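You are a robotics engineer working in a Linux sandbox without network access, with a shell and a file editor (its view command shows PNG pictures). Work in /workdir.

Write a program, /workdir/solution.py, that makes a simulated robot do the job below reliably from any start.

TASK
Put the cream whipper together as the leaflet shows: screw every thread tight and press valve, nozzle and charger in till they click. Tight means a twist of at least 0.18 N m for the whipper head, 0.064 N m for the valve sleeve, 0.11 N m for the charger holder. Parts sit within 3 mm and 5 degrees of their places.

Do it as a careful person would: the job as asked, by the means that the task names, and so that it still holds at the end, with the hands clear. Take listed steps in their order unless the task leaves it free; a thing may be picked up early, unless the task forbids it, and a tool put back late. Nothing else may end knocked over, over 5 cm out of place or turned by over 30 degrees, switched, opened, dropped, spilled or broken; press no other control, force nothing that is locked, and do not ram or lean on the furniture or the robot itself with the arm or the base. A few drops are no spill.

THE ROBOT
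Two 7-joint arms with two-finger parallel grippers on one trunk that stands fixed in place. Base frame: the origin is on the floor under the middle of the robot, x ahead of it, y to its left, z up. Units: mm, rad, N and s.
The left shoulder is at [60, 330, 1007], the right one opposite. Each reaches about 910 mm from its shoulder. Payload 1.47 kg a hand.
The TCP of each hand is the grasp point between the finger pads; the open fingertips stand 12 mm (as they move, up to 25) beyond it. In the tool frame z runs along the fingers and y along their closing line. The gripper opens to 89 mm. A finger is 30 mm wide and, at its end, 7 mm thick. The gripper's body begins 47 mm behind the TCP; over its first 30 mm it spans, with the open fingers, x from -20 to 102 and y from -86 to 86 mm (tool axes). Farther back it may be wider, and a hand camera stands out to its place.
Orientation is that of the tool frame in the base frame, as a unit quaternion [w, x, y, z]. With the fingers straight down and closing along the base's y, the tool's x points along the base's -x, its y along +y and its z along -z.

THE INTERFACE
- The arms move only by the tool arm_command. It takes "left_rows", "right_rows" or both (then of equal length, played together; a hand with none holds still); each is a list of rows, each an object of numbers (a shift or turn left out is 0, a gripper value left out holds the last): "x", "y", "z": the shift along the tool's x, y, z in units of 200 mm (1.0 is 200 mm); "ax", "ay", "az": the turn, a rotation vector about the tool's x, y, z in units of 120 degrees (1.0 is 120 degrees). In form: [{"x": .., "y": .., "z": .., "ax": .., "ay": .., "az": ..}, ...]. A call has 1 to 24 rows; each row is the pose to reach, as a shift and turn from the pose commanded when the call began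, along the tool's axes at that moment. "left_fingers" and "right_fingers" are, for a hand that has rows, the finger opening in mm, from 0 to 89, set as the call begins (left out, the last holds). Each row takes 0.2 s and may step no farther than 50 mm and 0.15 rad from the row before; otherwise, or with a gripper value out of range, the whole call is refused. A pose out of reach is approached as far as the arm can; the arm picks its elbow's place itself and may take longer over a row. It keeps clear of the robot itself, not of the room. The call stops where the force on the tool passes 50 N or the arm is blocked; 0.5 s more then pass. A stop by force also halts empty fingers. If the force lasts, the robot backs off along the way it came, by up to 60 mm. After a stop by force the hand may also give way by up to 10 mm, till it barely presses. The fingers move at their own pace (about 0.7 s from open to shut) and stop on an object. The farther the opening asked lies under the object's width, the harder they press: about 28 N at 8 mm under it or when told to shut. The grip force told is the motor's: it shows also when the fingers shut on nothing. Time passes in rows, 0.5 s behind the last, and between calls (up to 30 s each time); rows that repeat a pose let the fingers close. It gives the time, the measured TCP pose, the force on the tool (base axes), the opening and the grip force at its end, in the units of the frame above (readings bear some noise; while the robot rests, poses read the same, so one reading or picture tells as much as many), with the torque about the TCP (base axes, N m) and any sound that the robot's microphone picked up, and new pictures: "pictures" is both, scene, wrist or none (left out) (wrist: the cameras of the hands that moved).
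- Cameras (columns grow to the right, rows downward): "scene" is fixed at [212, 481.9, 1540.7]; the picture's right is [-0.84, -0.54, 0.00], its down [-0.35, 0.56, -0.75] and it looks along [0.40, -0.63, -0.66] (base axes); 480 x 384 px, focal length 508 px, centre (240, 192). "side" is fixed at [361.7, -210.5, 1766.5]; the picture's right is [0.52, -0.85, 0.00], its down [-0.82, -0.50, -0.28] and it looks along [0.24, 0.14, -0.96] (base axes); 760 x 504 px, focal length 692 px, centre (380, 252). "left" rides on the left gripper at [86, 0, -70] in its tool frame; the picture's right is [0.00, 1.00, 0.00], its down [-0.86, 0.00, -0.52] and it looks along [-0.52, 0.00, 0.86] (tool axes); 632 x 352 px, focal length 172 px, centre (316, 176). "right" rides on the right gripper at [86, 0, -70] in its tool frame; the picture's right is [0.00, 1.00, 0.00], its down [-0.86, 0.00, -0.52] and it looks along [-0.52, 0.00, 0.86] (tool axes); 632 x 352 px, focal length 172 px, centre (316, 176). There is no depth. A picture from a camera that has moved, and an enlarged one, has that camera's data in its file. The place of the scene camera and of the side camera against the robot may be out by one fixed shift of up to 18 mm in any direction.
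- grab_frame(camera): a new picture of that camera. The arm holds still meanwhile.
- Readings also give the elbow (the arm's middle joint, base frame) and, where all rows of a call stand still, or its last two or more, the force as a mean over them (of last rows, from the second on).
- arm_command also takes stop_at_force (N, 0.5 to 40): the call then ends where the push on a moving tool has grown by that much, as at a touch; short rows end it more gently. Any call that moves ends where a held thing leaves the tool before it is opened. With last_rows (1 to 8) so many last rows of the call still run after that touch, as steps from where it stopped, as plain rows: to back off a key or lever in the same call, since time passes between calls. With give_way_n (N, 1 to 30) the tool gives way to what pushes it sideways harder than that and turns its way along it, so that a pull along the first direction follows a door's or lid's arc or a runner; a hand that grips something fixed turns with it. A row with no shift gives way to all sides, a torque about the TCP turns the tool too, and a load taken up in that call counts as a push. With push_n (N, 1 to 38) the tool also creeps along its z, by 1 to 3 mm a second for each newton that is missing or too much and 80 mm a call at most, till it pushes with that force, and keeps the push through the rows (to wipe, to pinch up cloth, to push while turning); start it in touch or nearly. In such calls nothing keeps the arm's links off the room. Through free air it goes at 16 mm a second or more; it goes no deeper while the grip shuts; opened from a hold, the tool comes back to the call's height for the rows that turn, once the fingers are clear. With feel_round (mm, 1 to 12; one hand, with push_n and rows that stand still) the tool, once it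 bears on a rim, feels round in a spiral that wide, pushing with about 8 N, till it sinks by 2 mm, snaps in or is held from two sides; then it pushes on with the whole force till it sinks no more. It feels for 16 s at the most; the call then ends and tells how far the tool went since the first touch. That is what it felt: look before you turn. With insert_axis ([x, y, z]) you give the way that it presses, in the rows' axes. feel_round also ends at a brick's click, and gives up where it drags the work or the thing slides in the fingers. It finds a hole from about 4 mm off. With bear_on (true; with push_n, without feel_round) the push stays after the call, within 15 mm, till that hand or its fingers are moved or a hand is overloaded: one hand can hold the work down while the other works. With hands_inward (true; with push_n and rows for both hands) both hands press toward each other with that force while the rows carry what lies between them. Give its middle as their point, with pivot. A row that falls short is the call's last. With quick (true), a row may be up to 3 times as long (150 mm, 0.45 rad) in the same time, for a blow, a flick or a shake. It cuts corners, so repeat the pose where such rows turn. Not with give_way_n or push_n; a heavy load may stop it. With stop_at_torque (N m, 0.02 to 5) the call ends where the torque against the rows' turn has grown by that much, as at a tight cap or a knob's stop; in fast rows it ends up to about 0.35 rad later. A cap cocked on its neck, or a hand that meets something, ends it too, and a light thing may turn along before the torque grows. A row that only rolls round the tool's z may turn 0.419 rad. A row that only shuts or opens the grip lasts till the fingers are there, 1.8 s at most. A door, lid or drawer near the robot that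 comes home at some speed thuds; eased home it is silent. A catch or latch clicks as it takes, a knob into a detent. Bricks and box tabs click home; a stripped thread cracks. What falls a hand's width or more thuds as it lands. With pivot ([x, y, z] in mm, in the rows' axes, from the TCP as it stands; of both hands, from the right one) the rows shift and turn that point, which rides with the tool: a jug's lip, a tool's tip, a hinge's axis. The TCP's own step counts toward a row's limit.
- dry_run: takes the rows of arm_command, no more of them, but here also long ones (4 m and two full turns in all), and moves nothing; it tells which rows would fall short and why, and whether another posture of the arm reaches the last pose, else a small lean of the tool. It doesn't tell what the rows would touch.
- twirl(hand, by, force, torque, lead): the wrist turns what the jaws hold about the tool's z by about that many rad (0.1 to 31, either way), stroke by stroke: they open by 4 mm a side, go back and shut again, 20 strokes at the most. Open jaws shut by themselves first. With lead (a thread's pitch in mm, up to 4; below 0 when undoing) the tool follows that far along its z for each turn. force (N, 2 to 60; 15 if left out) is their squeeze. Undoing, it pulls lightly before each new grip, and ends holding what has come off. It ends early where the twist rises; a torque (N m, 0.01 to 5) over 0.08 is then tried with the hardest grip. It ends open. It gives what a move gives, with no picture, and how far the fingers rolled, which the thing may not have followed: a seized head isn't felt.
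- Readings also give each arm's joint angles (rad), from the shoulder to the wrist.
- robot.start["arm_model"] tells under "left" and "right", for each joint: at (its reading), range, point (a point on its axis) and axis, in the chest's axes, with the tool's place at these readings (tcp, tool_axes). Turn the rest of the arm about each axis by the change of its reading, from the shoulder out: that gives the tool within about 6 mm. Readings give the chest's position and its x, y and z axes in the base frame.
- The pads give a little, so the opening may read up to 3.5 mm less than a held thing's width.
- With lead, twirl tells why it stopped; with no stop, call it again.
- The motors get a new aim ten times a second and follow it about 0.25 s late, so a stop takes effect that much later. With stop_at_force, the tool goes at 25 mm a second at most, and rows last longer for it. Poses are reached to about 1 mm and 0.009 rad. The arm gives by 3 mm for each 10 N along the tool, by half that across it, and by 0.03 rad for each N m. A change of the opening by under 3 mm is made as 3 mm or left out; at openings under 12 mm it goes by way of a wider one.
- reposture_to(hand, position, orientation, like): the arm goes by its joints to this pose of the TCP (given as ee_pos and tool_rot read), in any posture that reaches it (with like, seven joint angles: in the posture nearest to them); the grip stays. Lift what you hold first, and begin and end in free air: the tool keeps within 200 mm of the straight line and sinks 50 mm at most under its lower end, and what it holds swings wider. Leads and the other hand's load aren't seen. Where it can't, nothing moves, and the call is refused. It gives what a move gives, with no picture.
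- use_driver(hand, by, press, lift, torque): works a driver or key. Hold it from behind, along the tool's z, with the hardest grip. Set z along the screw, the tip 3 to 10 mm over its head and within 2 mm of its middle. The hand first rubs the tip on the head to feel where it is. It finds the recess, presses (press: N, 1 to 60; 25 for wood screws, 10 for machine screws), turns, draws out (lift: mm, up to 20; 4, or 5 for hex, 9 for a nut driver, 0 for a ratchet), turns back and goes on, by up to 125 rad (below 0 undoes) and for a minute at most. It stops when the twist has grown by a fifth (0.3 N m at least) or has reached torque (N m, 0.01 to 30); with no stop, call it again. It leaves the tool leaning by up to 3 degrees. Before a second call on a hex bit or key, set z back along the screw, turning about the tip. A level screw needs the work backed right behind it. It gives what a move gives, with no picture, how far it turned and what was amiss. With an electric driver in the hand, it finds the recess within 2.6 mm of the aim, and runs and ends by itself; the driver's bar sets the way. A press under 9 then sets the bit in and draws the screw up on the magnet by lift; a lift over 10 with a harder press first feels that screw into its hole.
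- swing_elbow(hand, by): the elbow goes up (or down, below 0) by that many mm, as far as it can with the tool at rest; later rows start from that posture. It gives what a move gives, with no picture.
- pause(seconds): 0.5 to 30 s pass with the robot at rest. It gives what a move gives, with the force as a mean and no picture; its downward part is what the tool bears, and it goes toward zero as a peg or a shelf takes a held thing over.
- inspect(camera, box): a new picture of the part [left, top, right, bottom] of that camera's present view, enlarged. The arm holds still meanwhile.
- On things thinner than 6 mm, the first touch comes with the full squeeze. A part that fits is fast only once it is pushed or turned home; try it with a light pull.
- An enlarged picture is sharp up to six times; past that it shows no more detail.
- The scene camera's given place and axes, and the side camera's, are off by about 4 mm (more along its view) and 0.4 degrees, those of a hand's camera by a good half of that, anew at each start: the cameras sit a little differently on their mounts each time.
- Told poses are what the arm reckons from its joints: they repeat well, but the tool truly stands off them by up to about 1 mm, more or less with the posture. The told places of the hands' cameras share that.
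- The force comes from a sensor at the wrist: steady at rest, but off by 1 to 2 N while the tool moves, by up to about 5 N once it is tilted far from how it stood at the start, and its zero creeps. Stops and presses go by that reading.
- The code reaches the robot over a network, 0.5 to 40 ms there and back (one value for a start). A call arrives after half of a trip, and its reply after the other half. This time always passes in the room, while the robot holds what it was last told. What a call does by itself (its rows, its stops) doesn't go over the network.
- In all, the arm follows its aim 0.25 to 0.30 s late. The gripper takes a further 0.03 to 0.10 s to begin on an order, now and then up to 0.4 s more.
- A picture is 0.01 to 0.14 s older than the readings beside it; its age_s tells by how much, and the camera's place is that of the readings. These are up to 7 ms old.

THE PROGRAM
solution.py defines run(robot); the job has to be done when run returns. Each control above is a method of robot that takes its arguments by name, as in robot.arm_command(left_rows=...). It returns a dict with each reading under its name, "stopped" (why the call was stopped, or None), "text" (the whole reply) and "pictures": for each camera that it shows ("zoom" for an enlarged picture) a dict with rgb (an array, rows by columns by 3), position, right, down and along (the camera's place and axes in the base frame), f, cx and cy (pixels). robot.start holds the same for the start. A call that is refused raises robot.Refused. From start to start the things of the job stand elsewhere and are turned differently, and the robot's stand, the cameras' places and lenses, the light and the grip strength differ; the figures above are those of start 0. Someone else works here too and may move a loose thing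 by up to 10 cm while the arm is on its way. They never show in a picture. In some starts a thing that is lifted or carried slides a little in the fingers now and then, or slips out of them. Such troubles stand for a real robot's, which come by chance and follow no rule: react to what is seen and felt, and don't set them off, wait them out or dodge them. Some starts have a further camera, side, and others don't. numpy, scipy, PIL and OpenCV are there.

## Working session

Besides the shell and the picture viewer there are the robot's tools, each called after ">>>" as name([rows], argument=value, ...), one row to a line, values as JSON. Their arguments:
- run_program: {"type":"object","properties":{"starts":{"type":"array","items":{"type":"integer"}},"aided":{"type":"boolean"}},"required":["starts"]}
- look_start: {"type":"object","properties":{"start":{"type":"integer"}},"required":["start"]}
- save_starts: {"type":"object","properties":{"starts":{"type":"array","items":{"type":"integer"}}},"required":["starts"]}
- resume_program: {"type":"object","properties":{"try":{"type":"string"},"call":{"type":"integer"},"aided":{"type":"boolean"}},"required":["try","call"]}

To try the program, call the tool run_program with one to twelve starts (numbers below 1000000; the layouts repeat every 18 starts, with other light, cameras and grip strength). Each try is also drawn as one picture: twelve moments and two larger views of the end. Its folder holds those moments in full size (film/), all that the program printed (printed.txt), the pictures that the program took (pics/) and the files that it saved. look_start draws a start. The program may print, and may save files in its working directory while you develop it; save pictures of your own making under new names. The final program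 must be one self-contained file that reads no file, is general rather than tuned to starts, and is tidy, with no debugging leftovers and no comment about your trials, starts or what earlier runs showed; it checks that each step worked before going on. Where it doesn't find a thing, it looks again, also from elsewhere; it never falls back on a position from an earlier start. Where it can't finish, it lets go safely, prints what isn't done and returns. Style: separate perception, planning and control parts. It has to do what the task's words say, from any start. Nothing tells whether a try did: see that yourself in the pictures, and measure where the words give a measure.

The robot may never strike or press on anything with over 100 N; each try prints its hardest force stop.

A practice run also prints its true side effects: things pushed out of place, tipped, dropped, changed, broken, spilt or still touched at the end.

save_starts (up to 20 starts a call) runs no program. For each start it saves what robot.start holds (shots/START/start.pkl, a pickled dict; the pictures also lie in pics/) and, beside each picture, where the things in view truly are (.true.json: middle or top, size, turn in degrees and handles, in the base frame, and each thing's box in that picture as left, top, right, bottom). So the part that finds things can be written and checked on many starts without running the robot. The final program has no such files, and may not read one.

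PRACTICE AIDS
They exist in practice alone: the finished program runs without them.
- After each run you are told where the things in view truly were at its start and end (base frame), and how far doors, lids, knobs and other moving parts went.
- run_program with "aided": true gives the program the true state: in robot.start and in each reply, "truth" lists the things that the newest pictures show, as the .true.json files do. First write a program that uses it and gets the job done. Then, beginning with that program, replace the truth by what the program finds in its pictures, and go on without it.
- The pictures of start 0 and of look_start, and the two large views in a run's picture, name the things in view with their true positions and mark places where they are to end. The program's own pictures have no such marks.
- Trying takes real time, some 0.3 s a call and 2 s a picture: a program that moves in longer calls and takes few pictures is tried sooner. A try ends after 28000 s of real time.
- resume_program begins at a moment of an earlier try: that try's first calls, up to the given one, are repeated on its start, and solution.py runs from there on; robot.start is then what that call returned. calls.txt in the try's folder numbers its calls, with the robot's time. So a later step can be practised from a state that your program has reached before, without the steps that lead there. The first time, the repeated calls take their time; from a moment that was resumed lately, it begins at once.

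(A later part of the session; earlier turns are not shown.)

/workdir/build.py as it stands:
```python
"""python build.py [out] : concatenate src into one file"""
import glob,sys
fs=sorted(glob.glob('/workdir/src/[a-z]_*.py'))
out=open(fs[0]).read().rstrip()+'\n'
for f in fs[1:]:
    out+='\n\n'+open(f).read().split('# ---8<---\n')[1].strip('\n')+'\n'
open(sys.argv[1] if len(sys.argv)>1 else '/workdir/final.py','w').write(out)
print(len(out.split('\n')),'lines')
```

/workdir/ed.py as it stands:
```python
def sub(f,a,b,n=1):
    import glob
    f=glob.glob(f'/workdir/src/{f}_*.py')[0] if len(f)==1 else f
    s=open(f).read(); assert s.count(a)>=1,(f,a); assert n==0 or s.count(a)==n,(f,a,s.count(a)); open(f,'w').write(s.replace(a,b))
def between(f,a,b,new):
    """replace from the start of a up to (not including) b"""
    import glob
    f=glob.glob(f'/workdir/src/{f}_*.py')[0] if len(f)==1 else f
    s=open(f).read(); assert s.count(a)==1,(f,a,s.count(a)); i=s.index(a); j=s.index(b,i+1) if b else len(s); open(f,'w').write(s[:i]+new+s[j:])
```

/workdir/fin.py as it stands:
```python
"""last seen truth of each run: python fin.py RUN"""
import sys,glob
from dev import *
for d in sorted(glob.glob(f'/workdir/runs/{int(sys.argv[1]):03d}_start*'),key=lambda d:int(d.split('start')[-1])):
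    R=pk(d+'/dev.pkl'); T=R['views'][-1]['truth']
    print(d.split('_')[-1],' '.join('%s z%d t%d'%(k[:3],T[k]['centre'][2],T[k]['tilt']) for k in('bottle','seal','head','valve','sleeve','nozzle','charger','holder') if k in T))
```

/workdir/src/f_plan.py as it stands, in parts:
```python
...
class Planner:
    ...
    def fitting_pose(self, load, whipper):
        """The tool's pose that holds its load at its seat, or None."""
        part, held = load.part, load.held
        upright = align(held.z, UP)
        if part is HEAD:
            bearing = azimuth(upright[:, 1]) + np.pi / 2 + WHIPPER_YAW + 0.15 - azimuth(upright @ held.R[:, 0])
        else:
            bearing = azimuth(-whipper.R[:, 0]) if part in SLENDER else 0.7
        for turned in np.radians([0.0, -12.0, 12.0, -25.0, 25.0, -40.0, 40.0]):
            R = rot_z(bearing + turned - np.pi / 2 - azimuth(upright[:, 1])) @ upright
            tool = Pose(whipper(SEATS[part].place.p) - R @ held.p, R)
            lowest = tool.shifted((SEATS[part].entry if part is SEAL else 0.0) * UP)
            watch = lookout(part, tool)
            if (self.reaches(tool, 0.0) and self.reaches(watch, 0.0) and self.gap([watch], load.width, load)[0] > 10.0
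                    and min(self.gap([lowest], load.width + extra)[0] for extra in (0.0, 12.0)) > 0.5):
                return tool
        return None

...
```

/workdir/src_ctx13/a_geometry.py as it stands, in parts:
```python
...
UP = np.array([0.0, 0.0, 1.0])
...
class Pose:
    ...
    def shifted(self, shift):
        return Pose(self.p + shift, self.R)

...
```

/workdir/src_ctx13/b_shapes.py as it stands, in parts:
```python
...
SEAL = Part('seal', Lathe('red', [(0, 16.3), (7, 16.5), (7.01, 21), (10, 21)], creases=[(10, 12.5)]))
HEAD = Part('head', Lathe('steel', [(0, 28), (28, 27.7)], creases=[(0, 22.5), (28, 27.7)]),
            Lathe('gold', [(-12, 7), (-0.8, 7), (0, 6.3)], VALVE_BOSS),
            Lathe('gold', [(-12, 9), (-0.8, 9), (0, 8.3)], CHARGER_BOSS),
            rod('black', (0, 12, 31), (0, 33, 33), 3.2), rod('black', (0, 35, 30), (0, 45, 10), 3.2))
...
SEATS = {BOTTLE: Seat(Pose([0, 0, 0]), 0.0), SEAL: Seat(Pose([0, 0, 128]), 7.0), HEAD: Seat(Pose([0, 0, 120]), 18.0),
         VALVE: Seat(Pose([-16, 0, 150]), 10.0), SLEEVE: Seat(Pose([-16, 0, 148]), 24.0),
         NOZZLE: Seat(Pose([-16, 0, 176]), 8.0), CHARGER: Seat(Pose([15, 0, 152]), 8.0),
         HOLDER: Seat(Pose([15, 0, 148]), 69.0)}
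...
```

```bash
cd /workdir && grep -n "SEATS" -B3 -A14 src/b_shapes.py | sed -n 1,60p; python t0.py
```

```text
217-
218-# Where each part ends in the whipper's frame, and how far above that it first meets its mate.
219-Seat = namedtuple('Seat', 'place entry')
220:SEATS = {BOTTLE: Seat(Pose([0, 0, 0]), 0.0), SEAL: Seat(Pose([0, 0, 128]), 7.0), HEAD: Seat(Pose([0, 0, 120]), 18.0),
221-         VALVE: Seat(Pose([-16, 0, 150]), 10.0), SLEEVE: Seat(Pose([-16, 0, 148]), 24.0),
222-         NOZZLE: Seat(Pose([-16, 0, 176]), 8.0), CHARGER: Seat(Pose([15, 0, 152]), 8.0),
223-         HOLDER: Seat(Pose([15, 0, 148]), 69.0)}
224-
225-BOARD = Shape('board', Block('wood', (-85, -105, 0), (85, 105, 10)),
226-              Lathe('wood', [(10, 10), (19.5, 10)], (55, 75, 0), creases=[(19.5, 4.6)]),
227-              Lathe('wood', [(10, 10), (19.5, 10)], (-55, 75, 0), creases=[(19.5, 4.6)]),
228-              Lathe('wood', [(10, 4.5), (16, 4.5)], (0, 75, 0)),
229-              Lathe('wood', [(10, 9.5), (28, 9.5)], (55, 15, 0), creases=[(28, 9.5)]))
230-SCALE = Shape('scale', Plate('white', [(13.5, 20), (18, 20)], (90, 65)))
231-LEAFLET_HALF_WIDTH = 210.0
232-LEAFLET = Shape('leaflet', Block('white', (0, -LEAFLET_HALF_WIDTH, 0), (4, LEAFLET_HALF_WIDTH, 297)))
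233-LEAFLET_SLOPE = Pose([0, 0, 4], rot_y(np.radians(30.0)))
064_start148 172 [ 533.1 -364.5  780. ] bearing 14 radial -4 [ 0.  -0.  29.8]
   0 r11 gw2.8 g0.7 q6 -0.31;   -12 r11 gw-6.9 g3.5 q6 -0.10;   12 r11 gw15.4 g-0.3 q6 -0.52;   -25 r11 gw-15.1 g7.1 q6 0.13;   25 r11 gw19.6 g0.7 q6 -0.75;   -40 r11 gw-15.5 g7.1 q6 0.39;   40 r11 gw19.6 g0.6 q6 -1.01;
064_start148 189 [ 533.1 -364.5  780. ] bearing 12 radial -4 [ 0.  -0.  29.8]
   0 r11 gw1.6 g0.9 q6 -0.29;   -12 r11 gw-6.9 g3.8 q6 -0.08;   12 r11 gw15.1 g-0.3 q6 -0.50;   -25 r11 gw-15.1 g7.1 q6 0.15;   25 r11 gw19.6 g0.5 q6 -0.73;   -40 r11 gw-15.8 g7.1 q6 0.41;   40 r11 gw19.6 g0.8 q6 -0.99;
064_start148 209 [ 532.4 -364.1  780. ] bearing 44 radial -4 [ 0.   0.  29.8]
   0 r11 gw19.4 g0.8 q6 -0.83;   -12 r11 gw17.4 g-0.9 q6 -0.62;   12 r11 gw19.4 g-0.4 q6 -1.04;   -25 r11 gw8.4 g-0.7 q6 -0.40;   25 r11 gw19.4 g-1.0 q6 -1.27;   -40 r11 gw-5.2 g2.0 q6 -0.14;   40 r11 gw19.4 g0.9 q6 -1.53;
059_start122 267 [ 627.3 -289.2  780. ] bearing -9 radial 4 [ 0.   0.  29.8]
   0 r11 gw-17.0 g7.1 q6 0.23;   -12 r11 gw-15.7 g7.1 q6 0.44;   12 r11 gw-9.8 g6.9 q6 0.02;   -25 r11 gw-15.6 g7.1 q6 0.67;   25 r11 gw-2.6 g2.8 q6 -0.20;   -40 r11 gw-16.0 g7.1 q6 0.93;   40 r11 gw14.1 g0.6 q6 -0.47;
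056_start103 321 [ 625.3 -289.8  780. ] bearing 40 radial 4 [-0.  -0.  29.8]
   0 r11 gw16.7 g-1.1 q6 -0.62;   -12 r11 gw10.2 g-1.0 q6 -0.41;   12 r11 gw19.5 g0.5 q6 -0.83;   -25 r11 gw-4.5 g1.1 q6 -0.19;   25 r11 gw19.5 g-0.8 q6 -1.06;   -40 r11 gw-12.5 g6.1 q6 0.07;   40 r11 gw19.5 g-1.1 q6 -1.32;
056_start106 230 [ 626.5 -291.2  780. ] bearing 20 radial 4 [ 0.   0.  29.8]
   0 r11 gw1.4 g1.2 q6 -0.28;   -12 r11 gw-6.5 g4.3 q6 -0.07;   12 r11 gw15.2 g-0.2 q6 -0.49;   -25 r11 gw-14.9 g7.1 q6 0.16;   25 r11 gw19.5 g0.5 q6 -0.72;   -40 r11 gw-15.7 g7.1 q6 0.42;   40 r11 gw19.5 g1.1 q6 -0.98;
056_start99 246 [ 581.8 -321.1  780. ] bearing 3 radial 1 [ 0.   0.  29.8]
   0 r11 gw-6.6 g5.4 q6 -0.03;   -12 r11 gw-14.5 g7.1 q6 0.18;   12 r11 gw0.3 g1.9 q6 -0.24;   -25 r11 gw-15.0 g7.1 q6 0.41;   25 r11 gw15.2 g0.3 q6 -0.47;   -40 r11 gw-17.7 g7.1 q6 0.67;   40 r11 gw19.5 g1.1 q6 -0.73;
```

```bash
cd /workdir && cat > e.py <<'EOF'
from ed import *
sub('f', """            lowest = tool.shifted((SEATS[part].entry if part is SEAL else 0.0) * UP)
""", """            lowest = tool.shifted((7.0 if part in (SEAL, HEAD) else 0.0) * UP)  # these two are let go above their seats
""")
EOF
python e.py && cat >> t0.py <<'EOF'
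    print('   ->', pl.fitting_pose(load, wh) is not None)
EOF
python t0.py | grep -- '->' ; python build.py solution_v4.py && sed -n 1,20p unused.py; cat sm.sh
```

```text
   -> True
   -> True
   -> True
   -> True
   -> True
   -> True
   -> True
2497 lines
import ast,re,collections
s=open('solution.py').read(); t=ast.parse(s)
names=collections.Counter(re.findall(r'[A-Za-z_][A-Za-z_0-9]*',s))
for n in ast.walk(t):
    if isinstance(n,(ast.FunctionDef,ast.ClassDef)) and names[n.name]<2: print('unused def',n.name)
    if isinstance(n,(ast.Import,ast.ImportFrom)):
        for a in n.names:
            if names[a.asname or a.name]<2: print('unused import',a.name)
    if isinstance(n,ast.FunctionDef):
        st={x.id for x in ast.walk(n) if isinstance(x,ast.Name) and isinstance(x.ctx,ast.Store)}|{a.arg for a in n.args.args}
        ld={x.id for x in ast.walk(n) if isinstance(x,ast.Name) and isinstance(x.ctx,ast.Load)}
        for v in st-ld-{'_','self'}: print('unused var',n.name,v)
    if isinstance(n,ast.Attribute) and isinstance(n.ctx,ast.Store) and names[n.attr]<2: print('unused attr',n.attr)
for n in t.body:
    if isinstance(n,ast.Assign):
        for x in ast.walk(n.targets[0]):
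            if isinstance(x,ast.Name) and names[x.id]<2: print('unused const',x.id)
print('long lines',[(i+1,len(l)) for i,l in enumerate(s.split('\n')) if len(l)>124])
print([l for l in s.split('\n') if re.search(r'\b(trial|start \d|debug|earlier run|truth|open\(|pickle)',l)])
#!/bin/bash
# summary of a batch
cd /workdir; r=$(printf %03d $1)
python fin.py $1 | grep -v "bot z84[78] t0 sea z913 t0 hea z920 t0 val z941 t[01] sle z946 t0 noz z97[45] t[012] cha z96[34] t[012] hol z966 t0"
grep -E ">> (Setback|While|Not)|heard (thud|crack|pop)|lower False|PRESS|CRASH|BUTTER" runs/${r}_start*/log.txt | grep -v injected | sed "s/runs.${r}_start//; s/.log.txt: *[0-9]*//; s/>> Setback: //; s/stopped in row [0-9]* (\(.\).* hand): the held thing left the tool/slip \1/; s/BUTTER \([a-z]*\).*/B:\1/; s/in \[.*//" | cut -c1-90 | awk '{s=$1; $1=""; if(s!=p){printf "\n%s:",s; p=s}; printf "%s", $0}'; echo
```

```bash
cd /workdir && cp shim_solution.py solution.py && cat solution.py && sed -n 1,60p shim.py | grep -n -i "butter\|pinches\|capsize\|fault\|breakaway\|shifts\|stale" | head -20; grep -n "^[A-Z_a-z]* *= *" shim.py | head -30
```

```text
import sys; sys.path[:0]=['/workdir']
import shim
def run(robot): shim.run(robot)
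7:NAMES={p.name:p for p in PARTS}
13:_call=G.Arm.call
31:_view=G.Arm.view
72:_tw=G.Arm.twist; TW=[]
78:_route=Planner.route
84:P=lambda q:q and (q.p,q.R)
101:SB=[]
```

```bash
cd /workdir && sed -n 100,230p shim.py
```

```text
wrapf('advance',None,adv)
SB=[]
def pr(s):
    log('>>',s); SB.append(s)
    if len(SB)>=4 and len(set(SB[-4:]))==1: raise KeyboardInterrupt
J.print=pr
def run(robot,resume=None,steps=None):
    S.log,S.trace=open('log.txt','w'),open('trace.txt','w'); C=H.Cell; t0=time.time()
    def mk(robot):
        if resume:
            d=pickle.load(open(f'/workdir/runs/{resume[0]}/dev.pkl','rb'))['states'][resume[1]]
            class R: start=dict(d['readings'],**{k:v for k,v in robot.start.items() if k!='pictures'}); __getattr__=lambda s,k:getattr(robot,k)
            c=C(R()); undump(c,d); S.n=resume[1]
        else: c=C(robot)
        S.cell=c; return c
    J.Cell=mk
    if steps:
        f=J.advance; k=[0]
        def w(c):
            k[0]+=1
            if k[0]>steps: S.states[S.n]=dump(c); log('-'); raise KeyboardInterrupt
            f(c)
        J.advance=w
    try: J.run(robot)
    except KeyboardInterrupt: pass
    except Exception: log('CRASH',traceback.format_exc()); print(traceback.format_exc()[-600:])
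    log('END real %.0fs cpu %.0fs'%(time.time()-t0,time.process_time()))
    pickle.dump(dict(states=S.states,views=S.views,fits=S.fits),open('dev.pkl','wb'))
def fault(name,lean,height,times=1,skip=0):
    """dev: instead of fitting a part, tip it over above a free place and let it fall"""
    f=J.put_on; left=[times]
    def w(c):
        a=c.right; part=a.load.part
        if part.name!=name or not left[0]: return f(c)
        left[0]-=1
        for rest in resting_places(part,np.array([c.room.front+150,-380.,780]),c.room,c.board,c.obstacles()+crowding(c.site))[::7]:
            for b in (0.,.5,-.5,1.):
                R=tool_axes(b,np.radians(lean)); t=Pose(rest.p+height*UP-R@a.load.held(part.middle),R); pl=c.planner(a)
                if pl.reaches(t,0.) and pl.gap([t],89.,a.load)[0]>3 and pl.route(a.aim,a.joints,t,a.opening,a.load):
                    log('FAULT',t.p); c.travel(a,t); a.grip(85.); a.call('pause',seconds=2.); raise Setback('injected drop')
        log('no fault pose'); return f(c)
    J.put_on=w
def capsize(names):
    """dev: before the bottle is steadied/moved, turn parts over gently by 'righting' them the wrong way"""
    f=J.lay_out; todo=list(names)
    def w(c):
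        if not todo or c.site is None: return f(c)
        part=NAMES[todo[0]]
        if part not in c.examined: examine(c,part); return
        if part is not BOTTLE and (np.linalg.norm(c.poses[BOTTLE].p-c.site.place)>12): return f(c)
        todo.pop(0); a=c.right; views=examine(c,part,a); true=c.poses[part]
        flip=Pose(2*part.middle,rot_y(np.pi)); virt=true*flip
        for g in c.planner(a,part).grasps(part,virt,'move'):
            if c.planner(a,part).is_open(g,part,true,1.): break
        else: log('no capsize grasp'); return
        log('CAPSIZE',part.name); pick(c,a,part,g,views); L=a.load
        for rest in resting_places(part,true.p,c.room,c.board,c.obstacles()+([] if part is BOTTLE else crowding(c.site)))[::3]:
          if c.room.inset(rest.p)<90: continue
          for yaw in (0,1.5,-1.5,3.1):
            tool=rest*Pose([0,0,0],rot_z(yaw))*flip*L.held.inverse(); lean=turn_vector(align(tool.z,-UP))
            tool=tool.turned(turn(max(np.linalg.norm(lean)-(1.2 if part is SEAL else .7),0)*unit(lean)),rest(part.middle))
            tool=tool.shifted((rest.p[2]+(14 if part is SEAL else 4)-(tool*L.held)(part.skin)[:,2].min())*UP); pl=c.planner(a)
            if pl.reaches(tool) and pl.gap([tool],L.width+14,L)[0]>1.5 and pl.gap([tool.shifted(20*UP)],L.width,L)[0]>9:
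                c.travel(a,tool.shifted(20*UP)); a.go(tool,5.); let_go(c,a,L.width+14); c.note(part,rest); c.examined.discard(part); return
        log('no capsize place'); raise Setback('x')
    J.lay_out=w
def pinches(names):
    """dev: move parts by diagonal pinches"""
    f=J.lay_out; todo=list(names)
    def w(c):
        if c.site is None: return f(c)
        if not todo: raise KeyboardInterrupt
        name,lo,hi=todo.pop(0); part=NAMES[name]; a=best_eye(c,part); views=examine(c,part,a); pose=c.poses[part]
        for g in c.planner(a,part).grasps(part,pose,'free'):
            sk=np.degrees(np.arccos(abs(g.tool.R[:,1]@pose.z)))
            if lo<sk<hi and angle_between(g.tool.z,-UP)>0.15:
                rest=staging_place(c,a,load_of(part,pose,g),pose(part.middle)+[0,40,0])
                if rest: break
        else: log('no pinch',name); return
        log('PINCH',name,'skew%.0f w%.1f'%(sk,g.width)); pick(c,a,part,g,views); put_down(c,a,rest); examine(c,part,a)
    J.lay_out=w
def butter(p=0.5,most=5,who=('put_on',)):
    """dev: let go of the load at a random row of a carry"""
    f=G.Arm.play; rng=np.random.default_rng(); left=[most]
    def w(a,poses,*r,**k):
        fr=sys._getframe(1)
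        if a.load and a.load.part is not BOTTLE and fr.f_code.co_name=='take_route' and fr.f_back.f_back.f_code.co_name in who and left[0] and len(poses)>6 and rng.random()<p:
            left[0]-=1; n=int(rng.integers(3,len(poses)))
            if n>4: f(a,poses[:n-3])
            a.follow(poses[max(n-3,0) if n>4 else 0:n],a.opening+(22 if a.load.part is SEAL else 9)); log('BUTTER',a.load.part.name,a.pose.p); a.call('pause',seconds=1.)
            raise Setback('injected: the held thing left the tool %d'%left[0])
        return f(a,poses,*r,**k)
    G.Arm.play=w
def breakaway():
    """dev: after each thread is tightened and let go, undo it in small steps and log the twist; then tighten again"""
    f=J.screw
    def w(c,part):
        f(c,part); a=c.right; th=THREADS[part]; pose=c.poses[part]
        examine(c,part,a); pose=c.poses[part]
        b=straddling(c,azimuth(c.seat(part).R[:,0])-0.3,0.05,0.) if part is HOLDER else straddling(c,azimuth(pose.R[:,1]),0.3,0.)
        hover(c,part,b); zero=a.twist()
        with holding(c,part,52. if part is HOLDER else th.tips+0.75*th.pitch,b,50.):
            tw=[]
            for k in range(10): a.follow([rolled(a.aim,-th.step)]); tw.append(a.twist()-zero)
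            log('UNDO',part.name,' '.join('%.0f'%(1000*x) for x in tw))
            a.follow([rolled(a.aim,th.step*k) for k in range(1,5)]); ok=tighten(a,th,zero)
    J.screw=w
def shifts(names):
    """dev: when a part's turn has come, shift the whipper away from it"""
    f=J.fit_next; todo=list(names)
    def w(c):
        part=c.loose()[0]
        if todo and part.name==todo[0]:
            todo.pop(0); c.unsteady(); b=c.poses[BOTTLE].p; log('PRESS SHIFT',part.name,b); shift_whipper(c,part); log('PRESS SHIFTED',c.poses[BOTTLE].p-b,'inset %.0f'%(c.poses[BOTTLE].p[0]-c.room.front)); return
        return f(c)
    J.fit_next=w
def stale(name):
    """dev: pretend once that the fingers met something, with the nearest neighbour's place 80 mm out of date"""
    f=J.pick; todo=[name]
    def w(c,a,part,g,v):
        if todo and part.name==name and c.steadying:
            todo.pop(); m=c.poses[part].p
            o=min((q for q in c.loose() if q is not part),key=lambda q:np.linalg.norm(c.poses[q].p-m))
            d=unit((c.poses[o].p-m)*[1,1,0]); gap=np.linalg.norm(c.poses[o].p-m)
            if gap<110: c.poses[o]=c.poses[o].shifted(50*d)
            log('PRESS STALE',o.name,'%.0f'%gap); c.doubt_neighbours(part); raise Setback('injected')
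        return f(c,a,part,g,v)
    J.pick=w
```

>>> run_program(starts=[157,160,163,166,169,175,178,181,187,159,162,164], aided=true)

```text
start 157: the program ran to its end; ended at 1142 s after 656 calls; force stops 0; side effects: none; picture: runs/065_start157/film.png
truly, at the start (base frame, mm): whipper bottle middle [691.0, -221.0, 847.0], turned -87.0 degrees; red seal middle [601.0, -124.0, 785.0], turned -90.0 degrees; whipper head middle [644.0, 199.0, 800.0], turned 82.0 degrees; blue valve middle [529.0, 111.0, 787.0], turned 166.0 degrees; valve sleeve middle [539.0, -105.0, 791.0], turned 170.0 degrees; star nozzle middle [707.0, 151.0, 788.0], turned 148.0 degrees; cream charger middle [760.0, -56.0, 789.0], turned -89.0 degrees; charger holder middle [601.0, -270.0, 793.0], turned 60.0 degrees
truly, at the end (base frame, mm): whipper bottle middle [629.0, -292.0, 847.0], turned -92.0 degrees; red seal middle [630.0, -293.0, 913.0], turned -111.0 degrees; whipper head middle [637.0, -294.0, 920.0], turned -102.0 degrees; blue valve middle [632.0, -277.0, 941.0], turned -93.0 degrees; valve sleeve middle [632.0, -277.0, 946.0], turned -92.0 degrees; star nozzle middle [632.0, -277.0, 974.0], turned -81.0 degrees; cream charger middle [626.0, -307.0, 964.0], turned -91.0 degrees; charger holder middle [626.0, -306.0, 966.0], turned 92.0 degrees
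truly, parts that move: kitchen scale tare button slides from 0 (shut) to 2 (open) mm: -0 at the start, -0 to -0 on the way, -0 at the end; blender speed dial turns from 0 (shut) to 135 (open) degrees: 0 at the start, 0 to 0 on the way, 0 at the end

start 160: the program ran to its end; ended at 1011 s after 596 calls; force stops 0; side effects: none; picture: runs/065_start160/film.png
truly, at the start (base frame, mm): whipper bottle middle [710.0, -231.0, 847.0], turned -81.0 degrees; red seal middle [552.0, 184.0, 785.0], turned -18.0 degrees; whipper head middle [597.0, -152.0, 800.0], turned -4.0 degrees; blue valve middle [582.0, 10.0, 797.0], turned 81.0 degrees; valve sleeve middle [652.0, -39.0, 801.0], turned -2.0 degrees; star nozzle middle [509.0, 20.0, 788.0], turned -177.0 degrees; cream charger middle [614.0, 168.0, 789.0], turned 79.0 degrees; charger holder middle [513.0, -26.0, 793.0], turned 155.0 degrees; whipper parts board middle [662.0, 12.0, 794.0], turned -90.0 degrees
truly, at the end (base frame, mm): whipper bottle middle [622.0, -288.0, 847.0], turned -92.0 degrees; red seal middle [623.0, -289.0, 913.0], turned 11.0 degrees; whipper head middle [630.0, -285.0, 920.0], turned -68.0 degrees; blue valve middle [616.0, -274.0, 941.0], turned -92.0 degrees; valve sleeve middle [616.0, -274.0, 946.0], turned -93.0 degrees; star nozzle middle [616.0, -274.0, 974.0], turned -55.0 degrees; cream charger middle [628.0, -302.0, 964.0], turned -75.0 degrees; charger holder middle [628.0, -302.0, 966.0], turned -79.0 degrees
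truly, parts that move: kitchen scale tare button slides from 0 (shut) to 2 (open) mm: -0 at the start, -0 to -0 on the way, -0 at the end; blender speed dial turns from 0 (shut) to 135 (open) degrees: 0 at the start, 0 to 0 on the way, 0 at the end

start 163: the program ran to its end; ended at 1173 s after 676 calls; force stops 0; side effects: none; picture: runs/065_start163/film.png
truly, at the start (base frame, mm): whipper bottle middle [708.0, -292.0, 847.0], turned -96.0 degrees; red seal middle [531.0, -135.0, 785.0], turned -108.0 degrees; whipper head middle [686.0, -177.0, 800.0], turned 105.0 degrees; blue valve middle [600.0, -190.0, 787.0], turned 87.0 degrees; valve sleeve middle [693.0, 129.0, 791.0], turned 126.0 degrees; star nozzle middle [609.0, 109.0, 788.0], turned 143.0 degrees; cream charger middle [542.0, 27.0, 789.0], turned 171.0 degrees; charger holder middle [726.0, 74.0, 803.0], turned 98.0 degrees; whipper parts board middle [648.0, -33.0, 794.0], turned -91.0 degrees
truly, at the end (base frame, mm): whipper bottle middle [632.0, -290.0, 847.0], turned -92.0 degrees; red seal middle [633.0, -290.0, 913.0], turned -178.0 degrees; whipper head middle [641.0, -290.0, 920.0], turned -92.0 degrees; blue valve middle [633.0, -274.0, 941.0], turned -128.0 degrees; valve sleeve middle [633.0, -274.0, 946.0], turned -82.0 degrees; star nozzle middle [633.0, -274.0, 974.0], turned -116.0 degrees; cream charger middle [632.0, -304.0, 964.0], turned -16.0 degrees; charger holder middle [632.0, -304.0, 966.0], turned -169.0 degrees
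truly, parts that move: kitchen scale tare button slides from 0 (shut) to 2 (open) mm: -0 at the start, -0 to -0 on the way, -0 at the end; blender speed dial turns from 0 (shut) to 135 (open) degrees: 0 at the start, 0 to 0 on the way, 0 at the end; pulse button slides from 0 (shut) to 3 (open) mm: -0 at the start, -0 to -0 on the way, -0 at the end

start 166: the program ran to its end; ended at 980 s after 602 calls; force stops 0; side effects: none; picture: runs/065_start166/film.png
truly, at the start (base frame, mm): whipper bottle middle [620.0, -285.0, 847.0], turned -76.0 degrees; red seal middle [636.0, -163.0, 785.0], turned 90.0 degrees; whipper head middle [479.0, -123.0, 807.0], turned -8.0 degrees; blue valve middle [704.0, -163.0, 787.0], turned 74.0 degrees; valve sleeve middle [580.0, 22.0, 801.0], turned -10.0 degrees; star nozzle middle [510.0, 118.0, 788.0], turned 118.0 degrees; cream charger middle [541.0, -10.0, 799.0], turned 0.0 degrees; charger holder middle [487.0, -225.0, 794.0], turned -142.0 degrees; whipper parts board middle [572.0, -16.0, 794.0], turned -91.0 degrees
truly, at the end (base frame, mm): whipper bottle middle [531.0, -367.0, 847.0], turned -120.0 degrees; red seal middle [532.0, -367.0, 913.0], turned 71.0 degrees; whipper head middle [540.0, -368.0, 920.0], turned -100.0 degrees; blue valve middle [534.0, -351.0, 941.0], turned -88.0 degrees; valve sleeve middle [534.0, -351.0, 946.0], turned -90.0 degrees; star nozzle middle [534.0, -351.0, 974.0], turned 7.0 degrees; cream charger middle [529.0, -381.0, 964.0], turned -114.0 degrees; charger holder middle [529.0, -381.0, 966.0], turned -16.0 degrees; freezer door middle [668.0, 558.0, 1265.0], turned to 0.0 degrees (shut 0.0, open 112.0)
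truly, parts that move: freezer door turns from 0 (shut) to 112 (open) degrees: 0 at the start, 0 to 0 on the way, 0 at the end; kitchen scale tare button slides from 0 (shut) to 2 (open) mm: -0 at the start, -0 to -0 on the way, -0 at the end; blender speed dial turns from 0 (shut) to 135 (open) degrees: 0 at the start, 0 to 0 on the way, 0 at the end

start 169: the program ran to its end; ended at 1017 s after 616 calls; force stops 0; side effects: none; picture: runs/065_start169/film.png
truly, at the start (base frame, mm): whipper bottle middle [625.0, -49.0, 847.0], turned -75.0 degrees; red seal middle [621.0, 66.0, 793.0], turned -4.0 degrees; whipper head middle [509.0, -66.0, 800.0], turned 162.0 degrees; blue valve middle [738.0, 184.0, 787.0], turned -56.0 degrees; valve sleeve middle [461.0, 224.0, 791.0], turned 8.0 degrees; star nozzle middle [491.0, 189.0, 788.0], turned -150.0 degrees; cream charger middle [546.0, 268.0, 799.0], turned -105.0 degrees; charger holder middle [702.0, 276.0, 793.0], turned -15.0 degrees
truly, at the end (base frame, mm): whipper bottle middle [578.0, -335.0, 847.0], turned -74.0 degrees; red seal middle [578.0, -335.0, 913.0], turned -59.0 degrees; whipper head middle [587.0, -336.0, 920.0], turned -96.0 degrees; blue valve middle [580.0, -319.0, 941.0], turned 110.0 degrees; valve sleeve middle [580.0, -319.0, 946.0], turned 72.0 degrees; star nozzle middle [580.0, -319.0, 974.0], turned -73.0 degrees; cream charger middle [577.0, -350.0, 964.0], turned -84.0 degrees; charger holder middle [577.0, -350.0, 966.0], turned -50.0 degrees
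truly, parts that move: kitchen scale tare button slides from 0 (shut) to 2 (open) mm: -0 at the start, -0 to -0 on the way, -0 at the end; blender speed dial turns from 0 (shut) to 135 (open) degrees: 0 at the start, 0 to 0 on the way, 0 at the end; pulse button slides from 0 (shut) to 3 (open) mm: -0 at the start, -0 to -0 on the way, -0 at the end

start 175: the program ran to its end; ended at 1052 s after 633 calls; force stops 0; side effects: none; picture: runs/065_start175/film.png
truly, at the start (base frame, mm): whipper bottle middle [691.0, -221.0, 847.0], turned -87.0 degrees; red seal middle [601.0, -124.0, 785.0], turned -90.0 degrees; whipper head middle [644.0, 199.0, 800.0], turned 82.0 degrees; blue valve middle [529.0, 111.0, 787.0], turned 166.0 degrees; valve sleeve middle [539.0, -105.0, 791.0], turned 170.0 degrees; star nozzle middle [707.0, 151.0, 788.0], turned 148.0 degrees; cream charger middle [760.0, -56.0, 789.0], turned -89.0 degrees; charger holder middle [601.0, -270.0, 793.0], turned 60.0 degrees; whipper parts board middle [645.0, 25.0, 794.0], turned -90.0 degrees
truly, at the end (base frame, mm): whipper bottle middle [628.0, -291.0, 847.0], turned -92.0 degrees; red seal middle [628.0, -291.0, 913.0], turned -78.0 degrees; whipper head middle [637.0, -293.0, 920.0], turned -101.0 degrees; blue valve middle [631.0, -276.0, 941.0], turned -89.0 degrees; valve sleeve middle [631.0, -276.0, 946.0], turned -82.0 degrees; star nozzle middle [631.0, -276.0, 974.0], turned -81.0 degrees; cream charger middle [625.0, -306.0, 963.0], turned -91.0 degrees; charger holder middle [625.0, -306.0, 966.0], turned -88.0 degrees
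truly, parts that move: kitchen scale tare button slides from 0 (shut) to 2 (open) mm: -0 at the start, -0 to -0 on the way, -0 at the end; blender speed dial turns from 0 (shut) to 135 (open) degrees: 0 at the start, 0 to 0 on the way, 0 at the end

start 178: the program ran to its end; ended at 1116 s after 615 calls; force stops 0; side effects: none; picture: runs/065_start178/film.png
truly, at the start (base frame, mm): whipper bottle middle [710.0, -231.0, 847.0], turned -81.0 degrees; red seal middle [552.0, 184.0, 785.0], turned -18.0 degrees; whipper head middle [597.0, -152.0, 800.0], turned -4.0 degrees; blue valve middle [582.0, 10.0, 797.0], turned 81.0 degrees; valve sleeve middle [652.0, -39.0, 801.0], turned -2.0 degrees; star nozzle middle [509.0, 20.0, 788.0], turned -177.0 degrees; cream charger middle [614.0, 168.0, 789.0], turned 79.0 degrees; charger holder middle [513.0, -26.0, 793.0], turned 155.0 degrees; whipper parts board middle [662.0, 12.0, 794.0], turned -90.0 degrees
truly, at the end (base frame, mm): whipper bottle middle [629.0, -291.0, 847.0], turned -120.0 degrees; red seal middle [629.0, -292.0, 913.0], turned -32.0 degrees; whipper head middle [638.0, -292.0, 920.0], turned -94.0 degrees; blue valve middle [630.0, -275.0, 941.0], turned -73.0 degrees; valve sleeve middle [630.0, -275.0, 946.0], turned -112.0 degrees; star nozzle middle [630.0, -275.0, 974.0], turned -73.0 degrees; cream charger middle [628.0, -306.0, 963.0], turned -83.0 degrees; charger holder middle [628.0, -306.0, 966.0], turned -78.0 degrees
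truly, parts that move: kitchen scale tare button slides from 0 (shut) to 2 (open) mm: -0 at the start, -0 to -0 on the way, -0 at the end; blender speed dial turns from 0 (shut) to 135 (open) degrees: 0 at the start, 0 to 0 on the way, 0 at the end; pulse button slides from 0 (shut) to 3 (open) mm: -0 at the start, -0 to -0 on the way, -0 at the end

start 181: the program ran to its end; ended at 1200 s after 694 calls; force stops 0; side effects: none; picture: runs/065_start181/film.png
truly, at the start (base frame, mm): whipper bottle middle [708.0, -292.0, 847.0], turned -96.0 degrees; red seal middle [531.0, -135.0, 785.0], turned -108.0 degrees; whipper head middle [686.0, -177.0, 800.0], turned 105.0 degrees; blue valve middle [600.0, -190.0, 787.0], turned 87.0 degrees; valve sleeve middle [693.0, 129.0, 791.0], turned 126.0 degrees; star nozzle middle [609.0, 109.0, 788.0], turned 143.0 degrees; cream charger middle [542.0, 27.0, 789.0], turned 171.0 degrees; charger holder middle [726.0, 74.0, 803.0], turned 98.0 degrees; freezer door middle [718.0, 558.0, 1265.0], turned to 0.0 degrees (shut 0.0, open 112.0)
truly, at the end (base frame, mm): whipper bottle middle [627.0, -293.0, 847.0], turned -92.0 degrees; red seal middle [627.0, -293.0, 913.0], turned 178.0 degrees; whipper head middle [636.0, -294.0, 920.0], turned -93.0 degrees; blue valve middle [628.0, -277.0, 941.0], turned 170.0 degrees; valve sleeve middle [628.0, -277.0, 946.0], turned -104.0 degrees; star nozzle middle [628.0, -277.0, 974.0], turned -114.0 degrees; cream charger middle [626.0, -308.0, 964.0], turned -125.0 degrees; charger holder middle [626.0, -308.0, 966.0], turned 42.0 degrees
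truly, parts that move: freezer door turns from 0 (shut) to 112 (open) degrees: 0 at the start, 0 to 0 on the way, 0 at the end; kitchen scale tare button slides from 0 (shut) to 2 (open) mm: -0 at the start, -0 to -0 on the way, -0 at the end; blender speed dial turns from 0 (shut) to 135 (open) degrees: 0 at the start, 0 to 0 on the way, 0 at the end

start 187: the program ran to its end; ended at 1062 s after 623 calls; force stops 0; side effects: none; picture: runs/065_start187/film.png
truly, at the start (base frame, mm): whipper bottle middle [625.0, -49.0, 847.0], turned -75.0 degrees; red seal middle [621.0, 66.0, 793.0], turned -4.0 degrees; whipper head middle [509.0, -66.0, 800.0], turned 162.0 degrees; blue valve middle [738.0, 184.0, 787.0], turned -56.0 degrees; valve sleeve middle [461.0, 224.0, 791.0], turned 8.0 degrees; star nozzle middle [491.0, 189.0, 788.0], turned -150.0 degrees; cream charger middle [546.0, 267.0, 799.0], turned -105.0 degrees; charger holder middle [702.0, 275.0, 793.0], turned -15.0 degrees; whipper parts board middle [595.0, 175.0, 794.0], turned -90.0 degrees
truly, at the end (base frame, mm): whipper bottle middle [577.0, -336.0, 847.0], turned -75.0 degrees; red seal middle [576.0, -335.0, 913.0], turned -62.0 degrees; whipper head middle [586.0, -337.0, 920.0], turned -96.0 degrees; blue valve middle [579.0, -320.0, 941.0], turned 118.0 degrees; valve sleeve middle [579.0, -320.0, 946.0], turned 70.0 degrees; star nozzle middle [579.0, -320.0, 974.0], turned -74.0 degrees; cream charger middle [576.0, -351.0, 964.0], turned -86.0 degrees; charger holder middle [576.0, -350.0, 966.0], turned -56.0 degrees
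truly, parts that move: kitchen scale tare button slides from 0 (shut) to 2 (open) mm: -0 at the start, -0 to -0 on the way, -0 at the end; blender speed dial turns from 0 (shut) to 135 (open) degrees: 0 at the start, 0 to 0 on the way, 0 at the end

start 159: the program ran to its end; ended at 1002 s after 619 calls; force stops 0; side effects: none; picture: runs/065_start159/film.png
truly, at the start (base frame, mm): whipper bottle middle [658.0, -165.0, 847.0], turned -74.0 degrees; red seal middle [557.0, -202.0, 785.0], turned 78.0 degrees; whipper head middle [514.0, -58.0, 800.0], turned 81.0 degrees; blue valve middle [676.0, -86.0, 787.0], turned 116.0 degrees; valve sleeve middle [721.0, -65.0, 791.0], turned 73.0 degrees; star nozzle middle [480.0, 21.0, 788.0], turned -178.0 degrees; cream charger middle [477.0, 102.0, 789.0], turned 48.0 degrees; charger holder middle [467.0, 197.0, 793.0], turned -86.0 degrees; whipper parts board middle [595.0, 75.0, 794.0], turned -90.0 degrees
truly, at the end (base frame, mm): whipper bottle middle [578.0, -336.0, 847.0], turned -74.0 degrees; red seal middle [579.0, -336.0, 913.0], turned 67.0 degrees; whipper head middle [587.0, -337.0, 920.0], turned -96.0 degrees; blue valve middle [580.0, -320.0, 941.0], turned -87.0 degrees; valve sleeve middle [580.0, -320.0, 946.0], turned -48.0 degrees; star nozzle middle [580.0, -320.0, 974.0], turned -121.0 degrees; cream charger middle [576.0, -350.0, 964.0], turned -43.0 degrees; charger holder middle [577.0, -350.0, 966.0], turned -87.0 degrees
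truly, parts that move: kitchen scale tare button slides from 0 (shut) to 2 (open) mm: -0 at the start, -0 to -0 on the way, -0 at the end; blender speed dial turns from 0 (shut) to 135 (open) degrees: 0 at the start, 0 to 0 on the way, 0 at the end

start 162: the program ran to its end; ended at 1021 s after 623 calls; force stops 0; side effects: none; picture: runs/065_start162/film.png
truly, at the start (base frame, mm): whipper bottle middle [659.0, -172.0, 847.0], turned -69.0 degrees; red seal middle [489.0, -59.0, 785.0], turned 77.0 degrees; whipper head middle [666.0, -50.0, 802.0], turned -10.0 degrees; blue valve middle [707.0, 148.0, 787.0], turned 72.0 degrees; valve sleeve middle [546.0, -48.0, 791.0], turned -157.0 degrees; star nozzle middle [686.0, 213.0, 788.0], turned 165.0 degrees; cream charger middle [561.0, 47.0, 799.0], turned 178.0 degrees; charger holder middle [647.0, 53.0, 804.0], turned -111.0 degrees; whipper parts board middle [595.0, 75.0, 794.0], turned -90.0 degrees
truly, at the end (base frame, mm): whipper bottle middle [580.0, -321.0, 847.0], turned -73.0 degrees; red seal middle [581.0, -321.0, 913.0], turned 79.0 degrees; whipper head middle [589.0, -322.0, 920.0], turned -99.0 degrees; blue valve middle [583.0, -305.0, 941.0], turned -40.0 degrees; valve sleeve middle [583.0, -305.0, 946.0], turned -113.0 degrees; star nozzle middle [583.0, -305.0, 974.0], turned -121.0 degrees; cream charger middle [578.0, -335.0, 963.0], turned -111.0 degrees; charger holder middle [578.0, -335.0, 966.0], turned -116.0 degrees
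truly, parts that move: kitchen scale tare button slides from 0 (shut) to 2 (open) mm: -0 at the start, -0 to -0 on the way, -0 at the end; blender speed dial turns from 0 (shut) to 135 (open) degrees: 0 at the start, 0 to 0 on the way, 0 at the end

start 164: the program ran to its end; ended at 1390 s after 856 calls; force stops 0; side effects: none; picture: runs/065_start164/film.png
truly, at the start (base frame, mm): whipper bottle middle [611.0, -212.0, 847.0], turned -86.0 degrees; red seal middle [491.0, -156.0, 785.0], turned 5.0 degrees; whipper head middle [612.0, -6.0, 810.0], turned 124.0 degrees; blue valve middle [466.0, 182.0, 787.0], turned 81.0 degrees; valve sleeve middle [671.0, -84.0, 791.0], turned 152.0 degrees; star nozzle middle [465.0, 89.0, 798.0], turned -19.0 degrees; cream charger middle [553.0, 183.0, 789.0], turned -9.0 degrees; charger holder middle [660.0, 106.0, 793.0], turned -13.0 degrees; whipper parts board middle [545.0, 25.0, 794.0], turned -90.0 degrees
truly, at the end (base frame, mm): whipper bottle middle [522.0, -367.0, 847.0], turned -84.0 degrees; red seal middle [523.0, -367.0, 913.0], turned 31.0 degrees; whipper head middle [531.0, -368.0, 920.0], turned -94.0 degrees; blue valve middle [523.0, -351.0, 941.0], turned -104.0 degrees; valve sleeve middle [523.0, -351.0, 946.0], turned 18.0 degrees; star nozzle middle [523.0, -351.0, 974.0], turned -160.0 degrees; cream charger middle [521.0, -381.0, 964.0], turned -109.0 degrees; charger holder middle [521.0, -381.0, 966.0], turned -6.0 degrees; freezer door middle [618.0, 608.0, 1265.0], turned to 0.0 degrees (shut 0.0, open 112.0)
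truly, parts that move: freezer door turns from 0 (shut) to 112 (open) degrees: 0 at the start, 0 to 0 on the way, 0 at the end; kitchen scale tare button slides from 0 (shut) to 2 (open) mm: -0 at the start, -0 to -0 on the way, -0 at the end; blender speed dial turns from 0 (shut) to 135 (open) degrees: 0 at the start, 0 to 0 on the way, 0 at the end; pulse button slides from 0 (shut) to 3 (open) mm: -0 at the start, -0 to -0 on the way, -0 at the end
```

```bash
cd /workdir && cp solution_v3.py solution.py; ./sm.sh 65
```

```text
157: #135 slip l. #409 PRESS square
159: #85 the seal has moved.
160: #179 the fingers did not close on the charger.
162: #292 slip r. #500 slip r.
163: #177 slip r. #195 slip r. #343 heard thud #344 slip r. #524 slip r. #545 lower False off [-1.7 0.1 70. ] #553 lower False off [-2.1 -1.8 70.1] #561 lower False off [ 0. 2.4 70.7] #562 the holder did not go onto its seat.
164: #365 the sleeve has moved. #463 heard thud #464 slip r. #492 the nozzle is not where it was. #595 the nozzle cannot be grasped. #602 the nozzle cannot be grasped. #606 the nozzle cannot be grasped. #634 slip r. #731 slip r. #762 lower False off [-2.4 -0. 71.6]
166: #251 PRESS swivel 0.68 #273 the valve has moved.
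175: #229 the charger has slipped out of the fingers.
178: #298 PRESS swivel 0.70 #356 lower False off [-2.2 0.2 23.6] #364 lower False off [-0.6 -3.7 23. ] #372 lower False off [-0.7 0.7 23.3] #373 the sleeve did not go onto its seat.
181: #366 the valve cannot be grasped. #396 slip r.
187: #512 there is no free way for the hand.
```

```bash
cd /workdir && awk '{print}' runs/065_start178/log.txt | grep -n "" | sed -n '/PICK right sleeve/,/sleeve is fitted/p' | cut -c1-190 | head -90
```

```text
131:  592 #341 PICK right sleeve cost0.1 open35 lean0
132:  597 #344   confirm sleeve at [653.1 -37.5 801. ] tilt90 az-16 ERR[ 0.1 -0.5  0. ] t90
133:  603 #348   holds w21.6 f22.5
134:  614 #351   whipper s0.31 head at [ 637.8 -292.8  920. ] tilt0 az-96 ERR[ 0.8  0.2 -0. ] t0 dyaw-1
135:  614 #352   inhand s0.60 sleeve at [ 621.1 -365.1  983.9] tilt48 az-96 ERR[ 0.1  2.9 -0.1] t31 moved [-1.7 -0.   0.1] 47.5deg 352
136:  638 #356   lower False off [-2.2  0.2 23.6]
137:  640 #359   whipper s0.82 head at [ 637.2 -293.1  920. ] tilt0 az-96 ERR[ 0.2 -0.1  0. ] t0 dyaw-1
138:  640 #360   inhand s0.70 sleeve at [ 623.6 -336.   985.6] tilt0 az99 ERR[-0.4  2.  -2.4] t17 moved [-0.4  0.   0.1] 0.2deg 360
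139:  664 #364   lower False off [-0.6 -3.7 23. ]
140:  666 #367   whipper s0.83 head at [ 637.6 -293.1  920. ] tilt0 az-96 ERR[ 0.6 -0.1  0. ] t0 dyaw-1
141:  666 #368   inhand s0.67 sleeve at [ 624.  -338.   985.9] tilt1 az100 ERR[ 0.   1.  -3.1] t17 moved [ 0.1 -0.  -0.1] 0.1deg 368
142:  689 #372   lower False off [-0.7  0.7 23.3]
143:  691 #373 >> Setback: the sleeve did not go onto its seat.
144:  691 #373 PUT [ 677.5 -151.5  791. ]
145:  710 #378 -
146:  720 #384   see sleeve at [ 682.3 -149.5  791. ] tilt90 az1 ERR[ 0.3 -0.5  0. ] t90 s1.05 [381, 384]
147:  720 #384 PICK right sleeve cost0.0 open35 lean0
148:  726 #388   confirm sleeve at [ 682.3 -149.4  791. ] tilt90 az1 ERR[ 0.3 -0.4 -0. ] t90
149:  732 #392   holds w21.6 f22.4
150:  742 #395   whipper s0.28 head at [ 638.  -291.5  920. ] tilt0 az-96 ERR[-0.   0.5  0. ] t0 dyaw-2
151:  742 #396   inhand s0.54 sleeve at [ 621.1 -365.1  984.9] tilt0 az85 ERR[ 0.1  0.9 -0.1] t1 moved [-0.9 -0.   0.2] 0.1deg 396
152:  750 #398   lower True off [-0.1 -0.2  4.2]
153:  752 #400 -
154:  760 #405   whipper s0.69 head at [ 638.  -292.3  920. ] tilt0 az-97 ERR[ 0.  -0.3  0. ] t0 dyaw-3
155:  760 #405   see sleeve at [ 630.2 -275.4  951.1] tilt1 az-97 ERR[ 0.2 -0.4  0.1] t0 s0.97 [403, 405]
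156:  760 #405   whipper s0.70 head at [ 638.1 -292.2  920. ] tilt0 az-96 ERR[ 0.1 -0.2  0. ] t0 dyaw-2
157:  760 #405 SCREW sleeve
158:  832 #449   stroke True 110 97 160
159:  834 #452 -
160:  841 #456   whipper s0.70 head at [ 638.3 -292.3  920. ] tilt0 az-97 ERR[ 0.3 -0.3  0. ] t0 dyaw-3
161:  841 #456   see sleeve at [ 630.4 -275.4  946.5] tilt1 az-65 ERR[-0.6 -0.4  0.5] t0 s1.03 [454, 456]
162:  841 #456   whipper s0.71 head at [ 638.3 -292.2  920. ] tilt0 az-96 ERR[ 0.3 -0.2  0. ] t0 dyaw-2
163:  841 #456 >> The sleeve is fitted.
```

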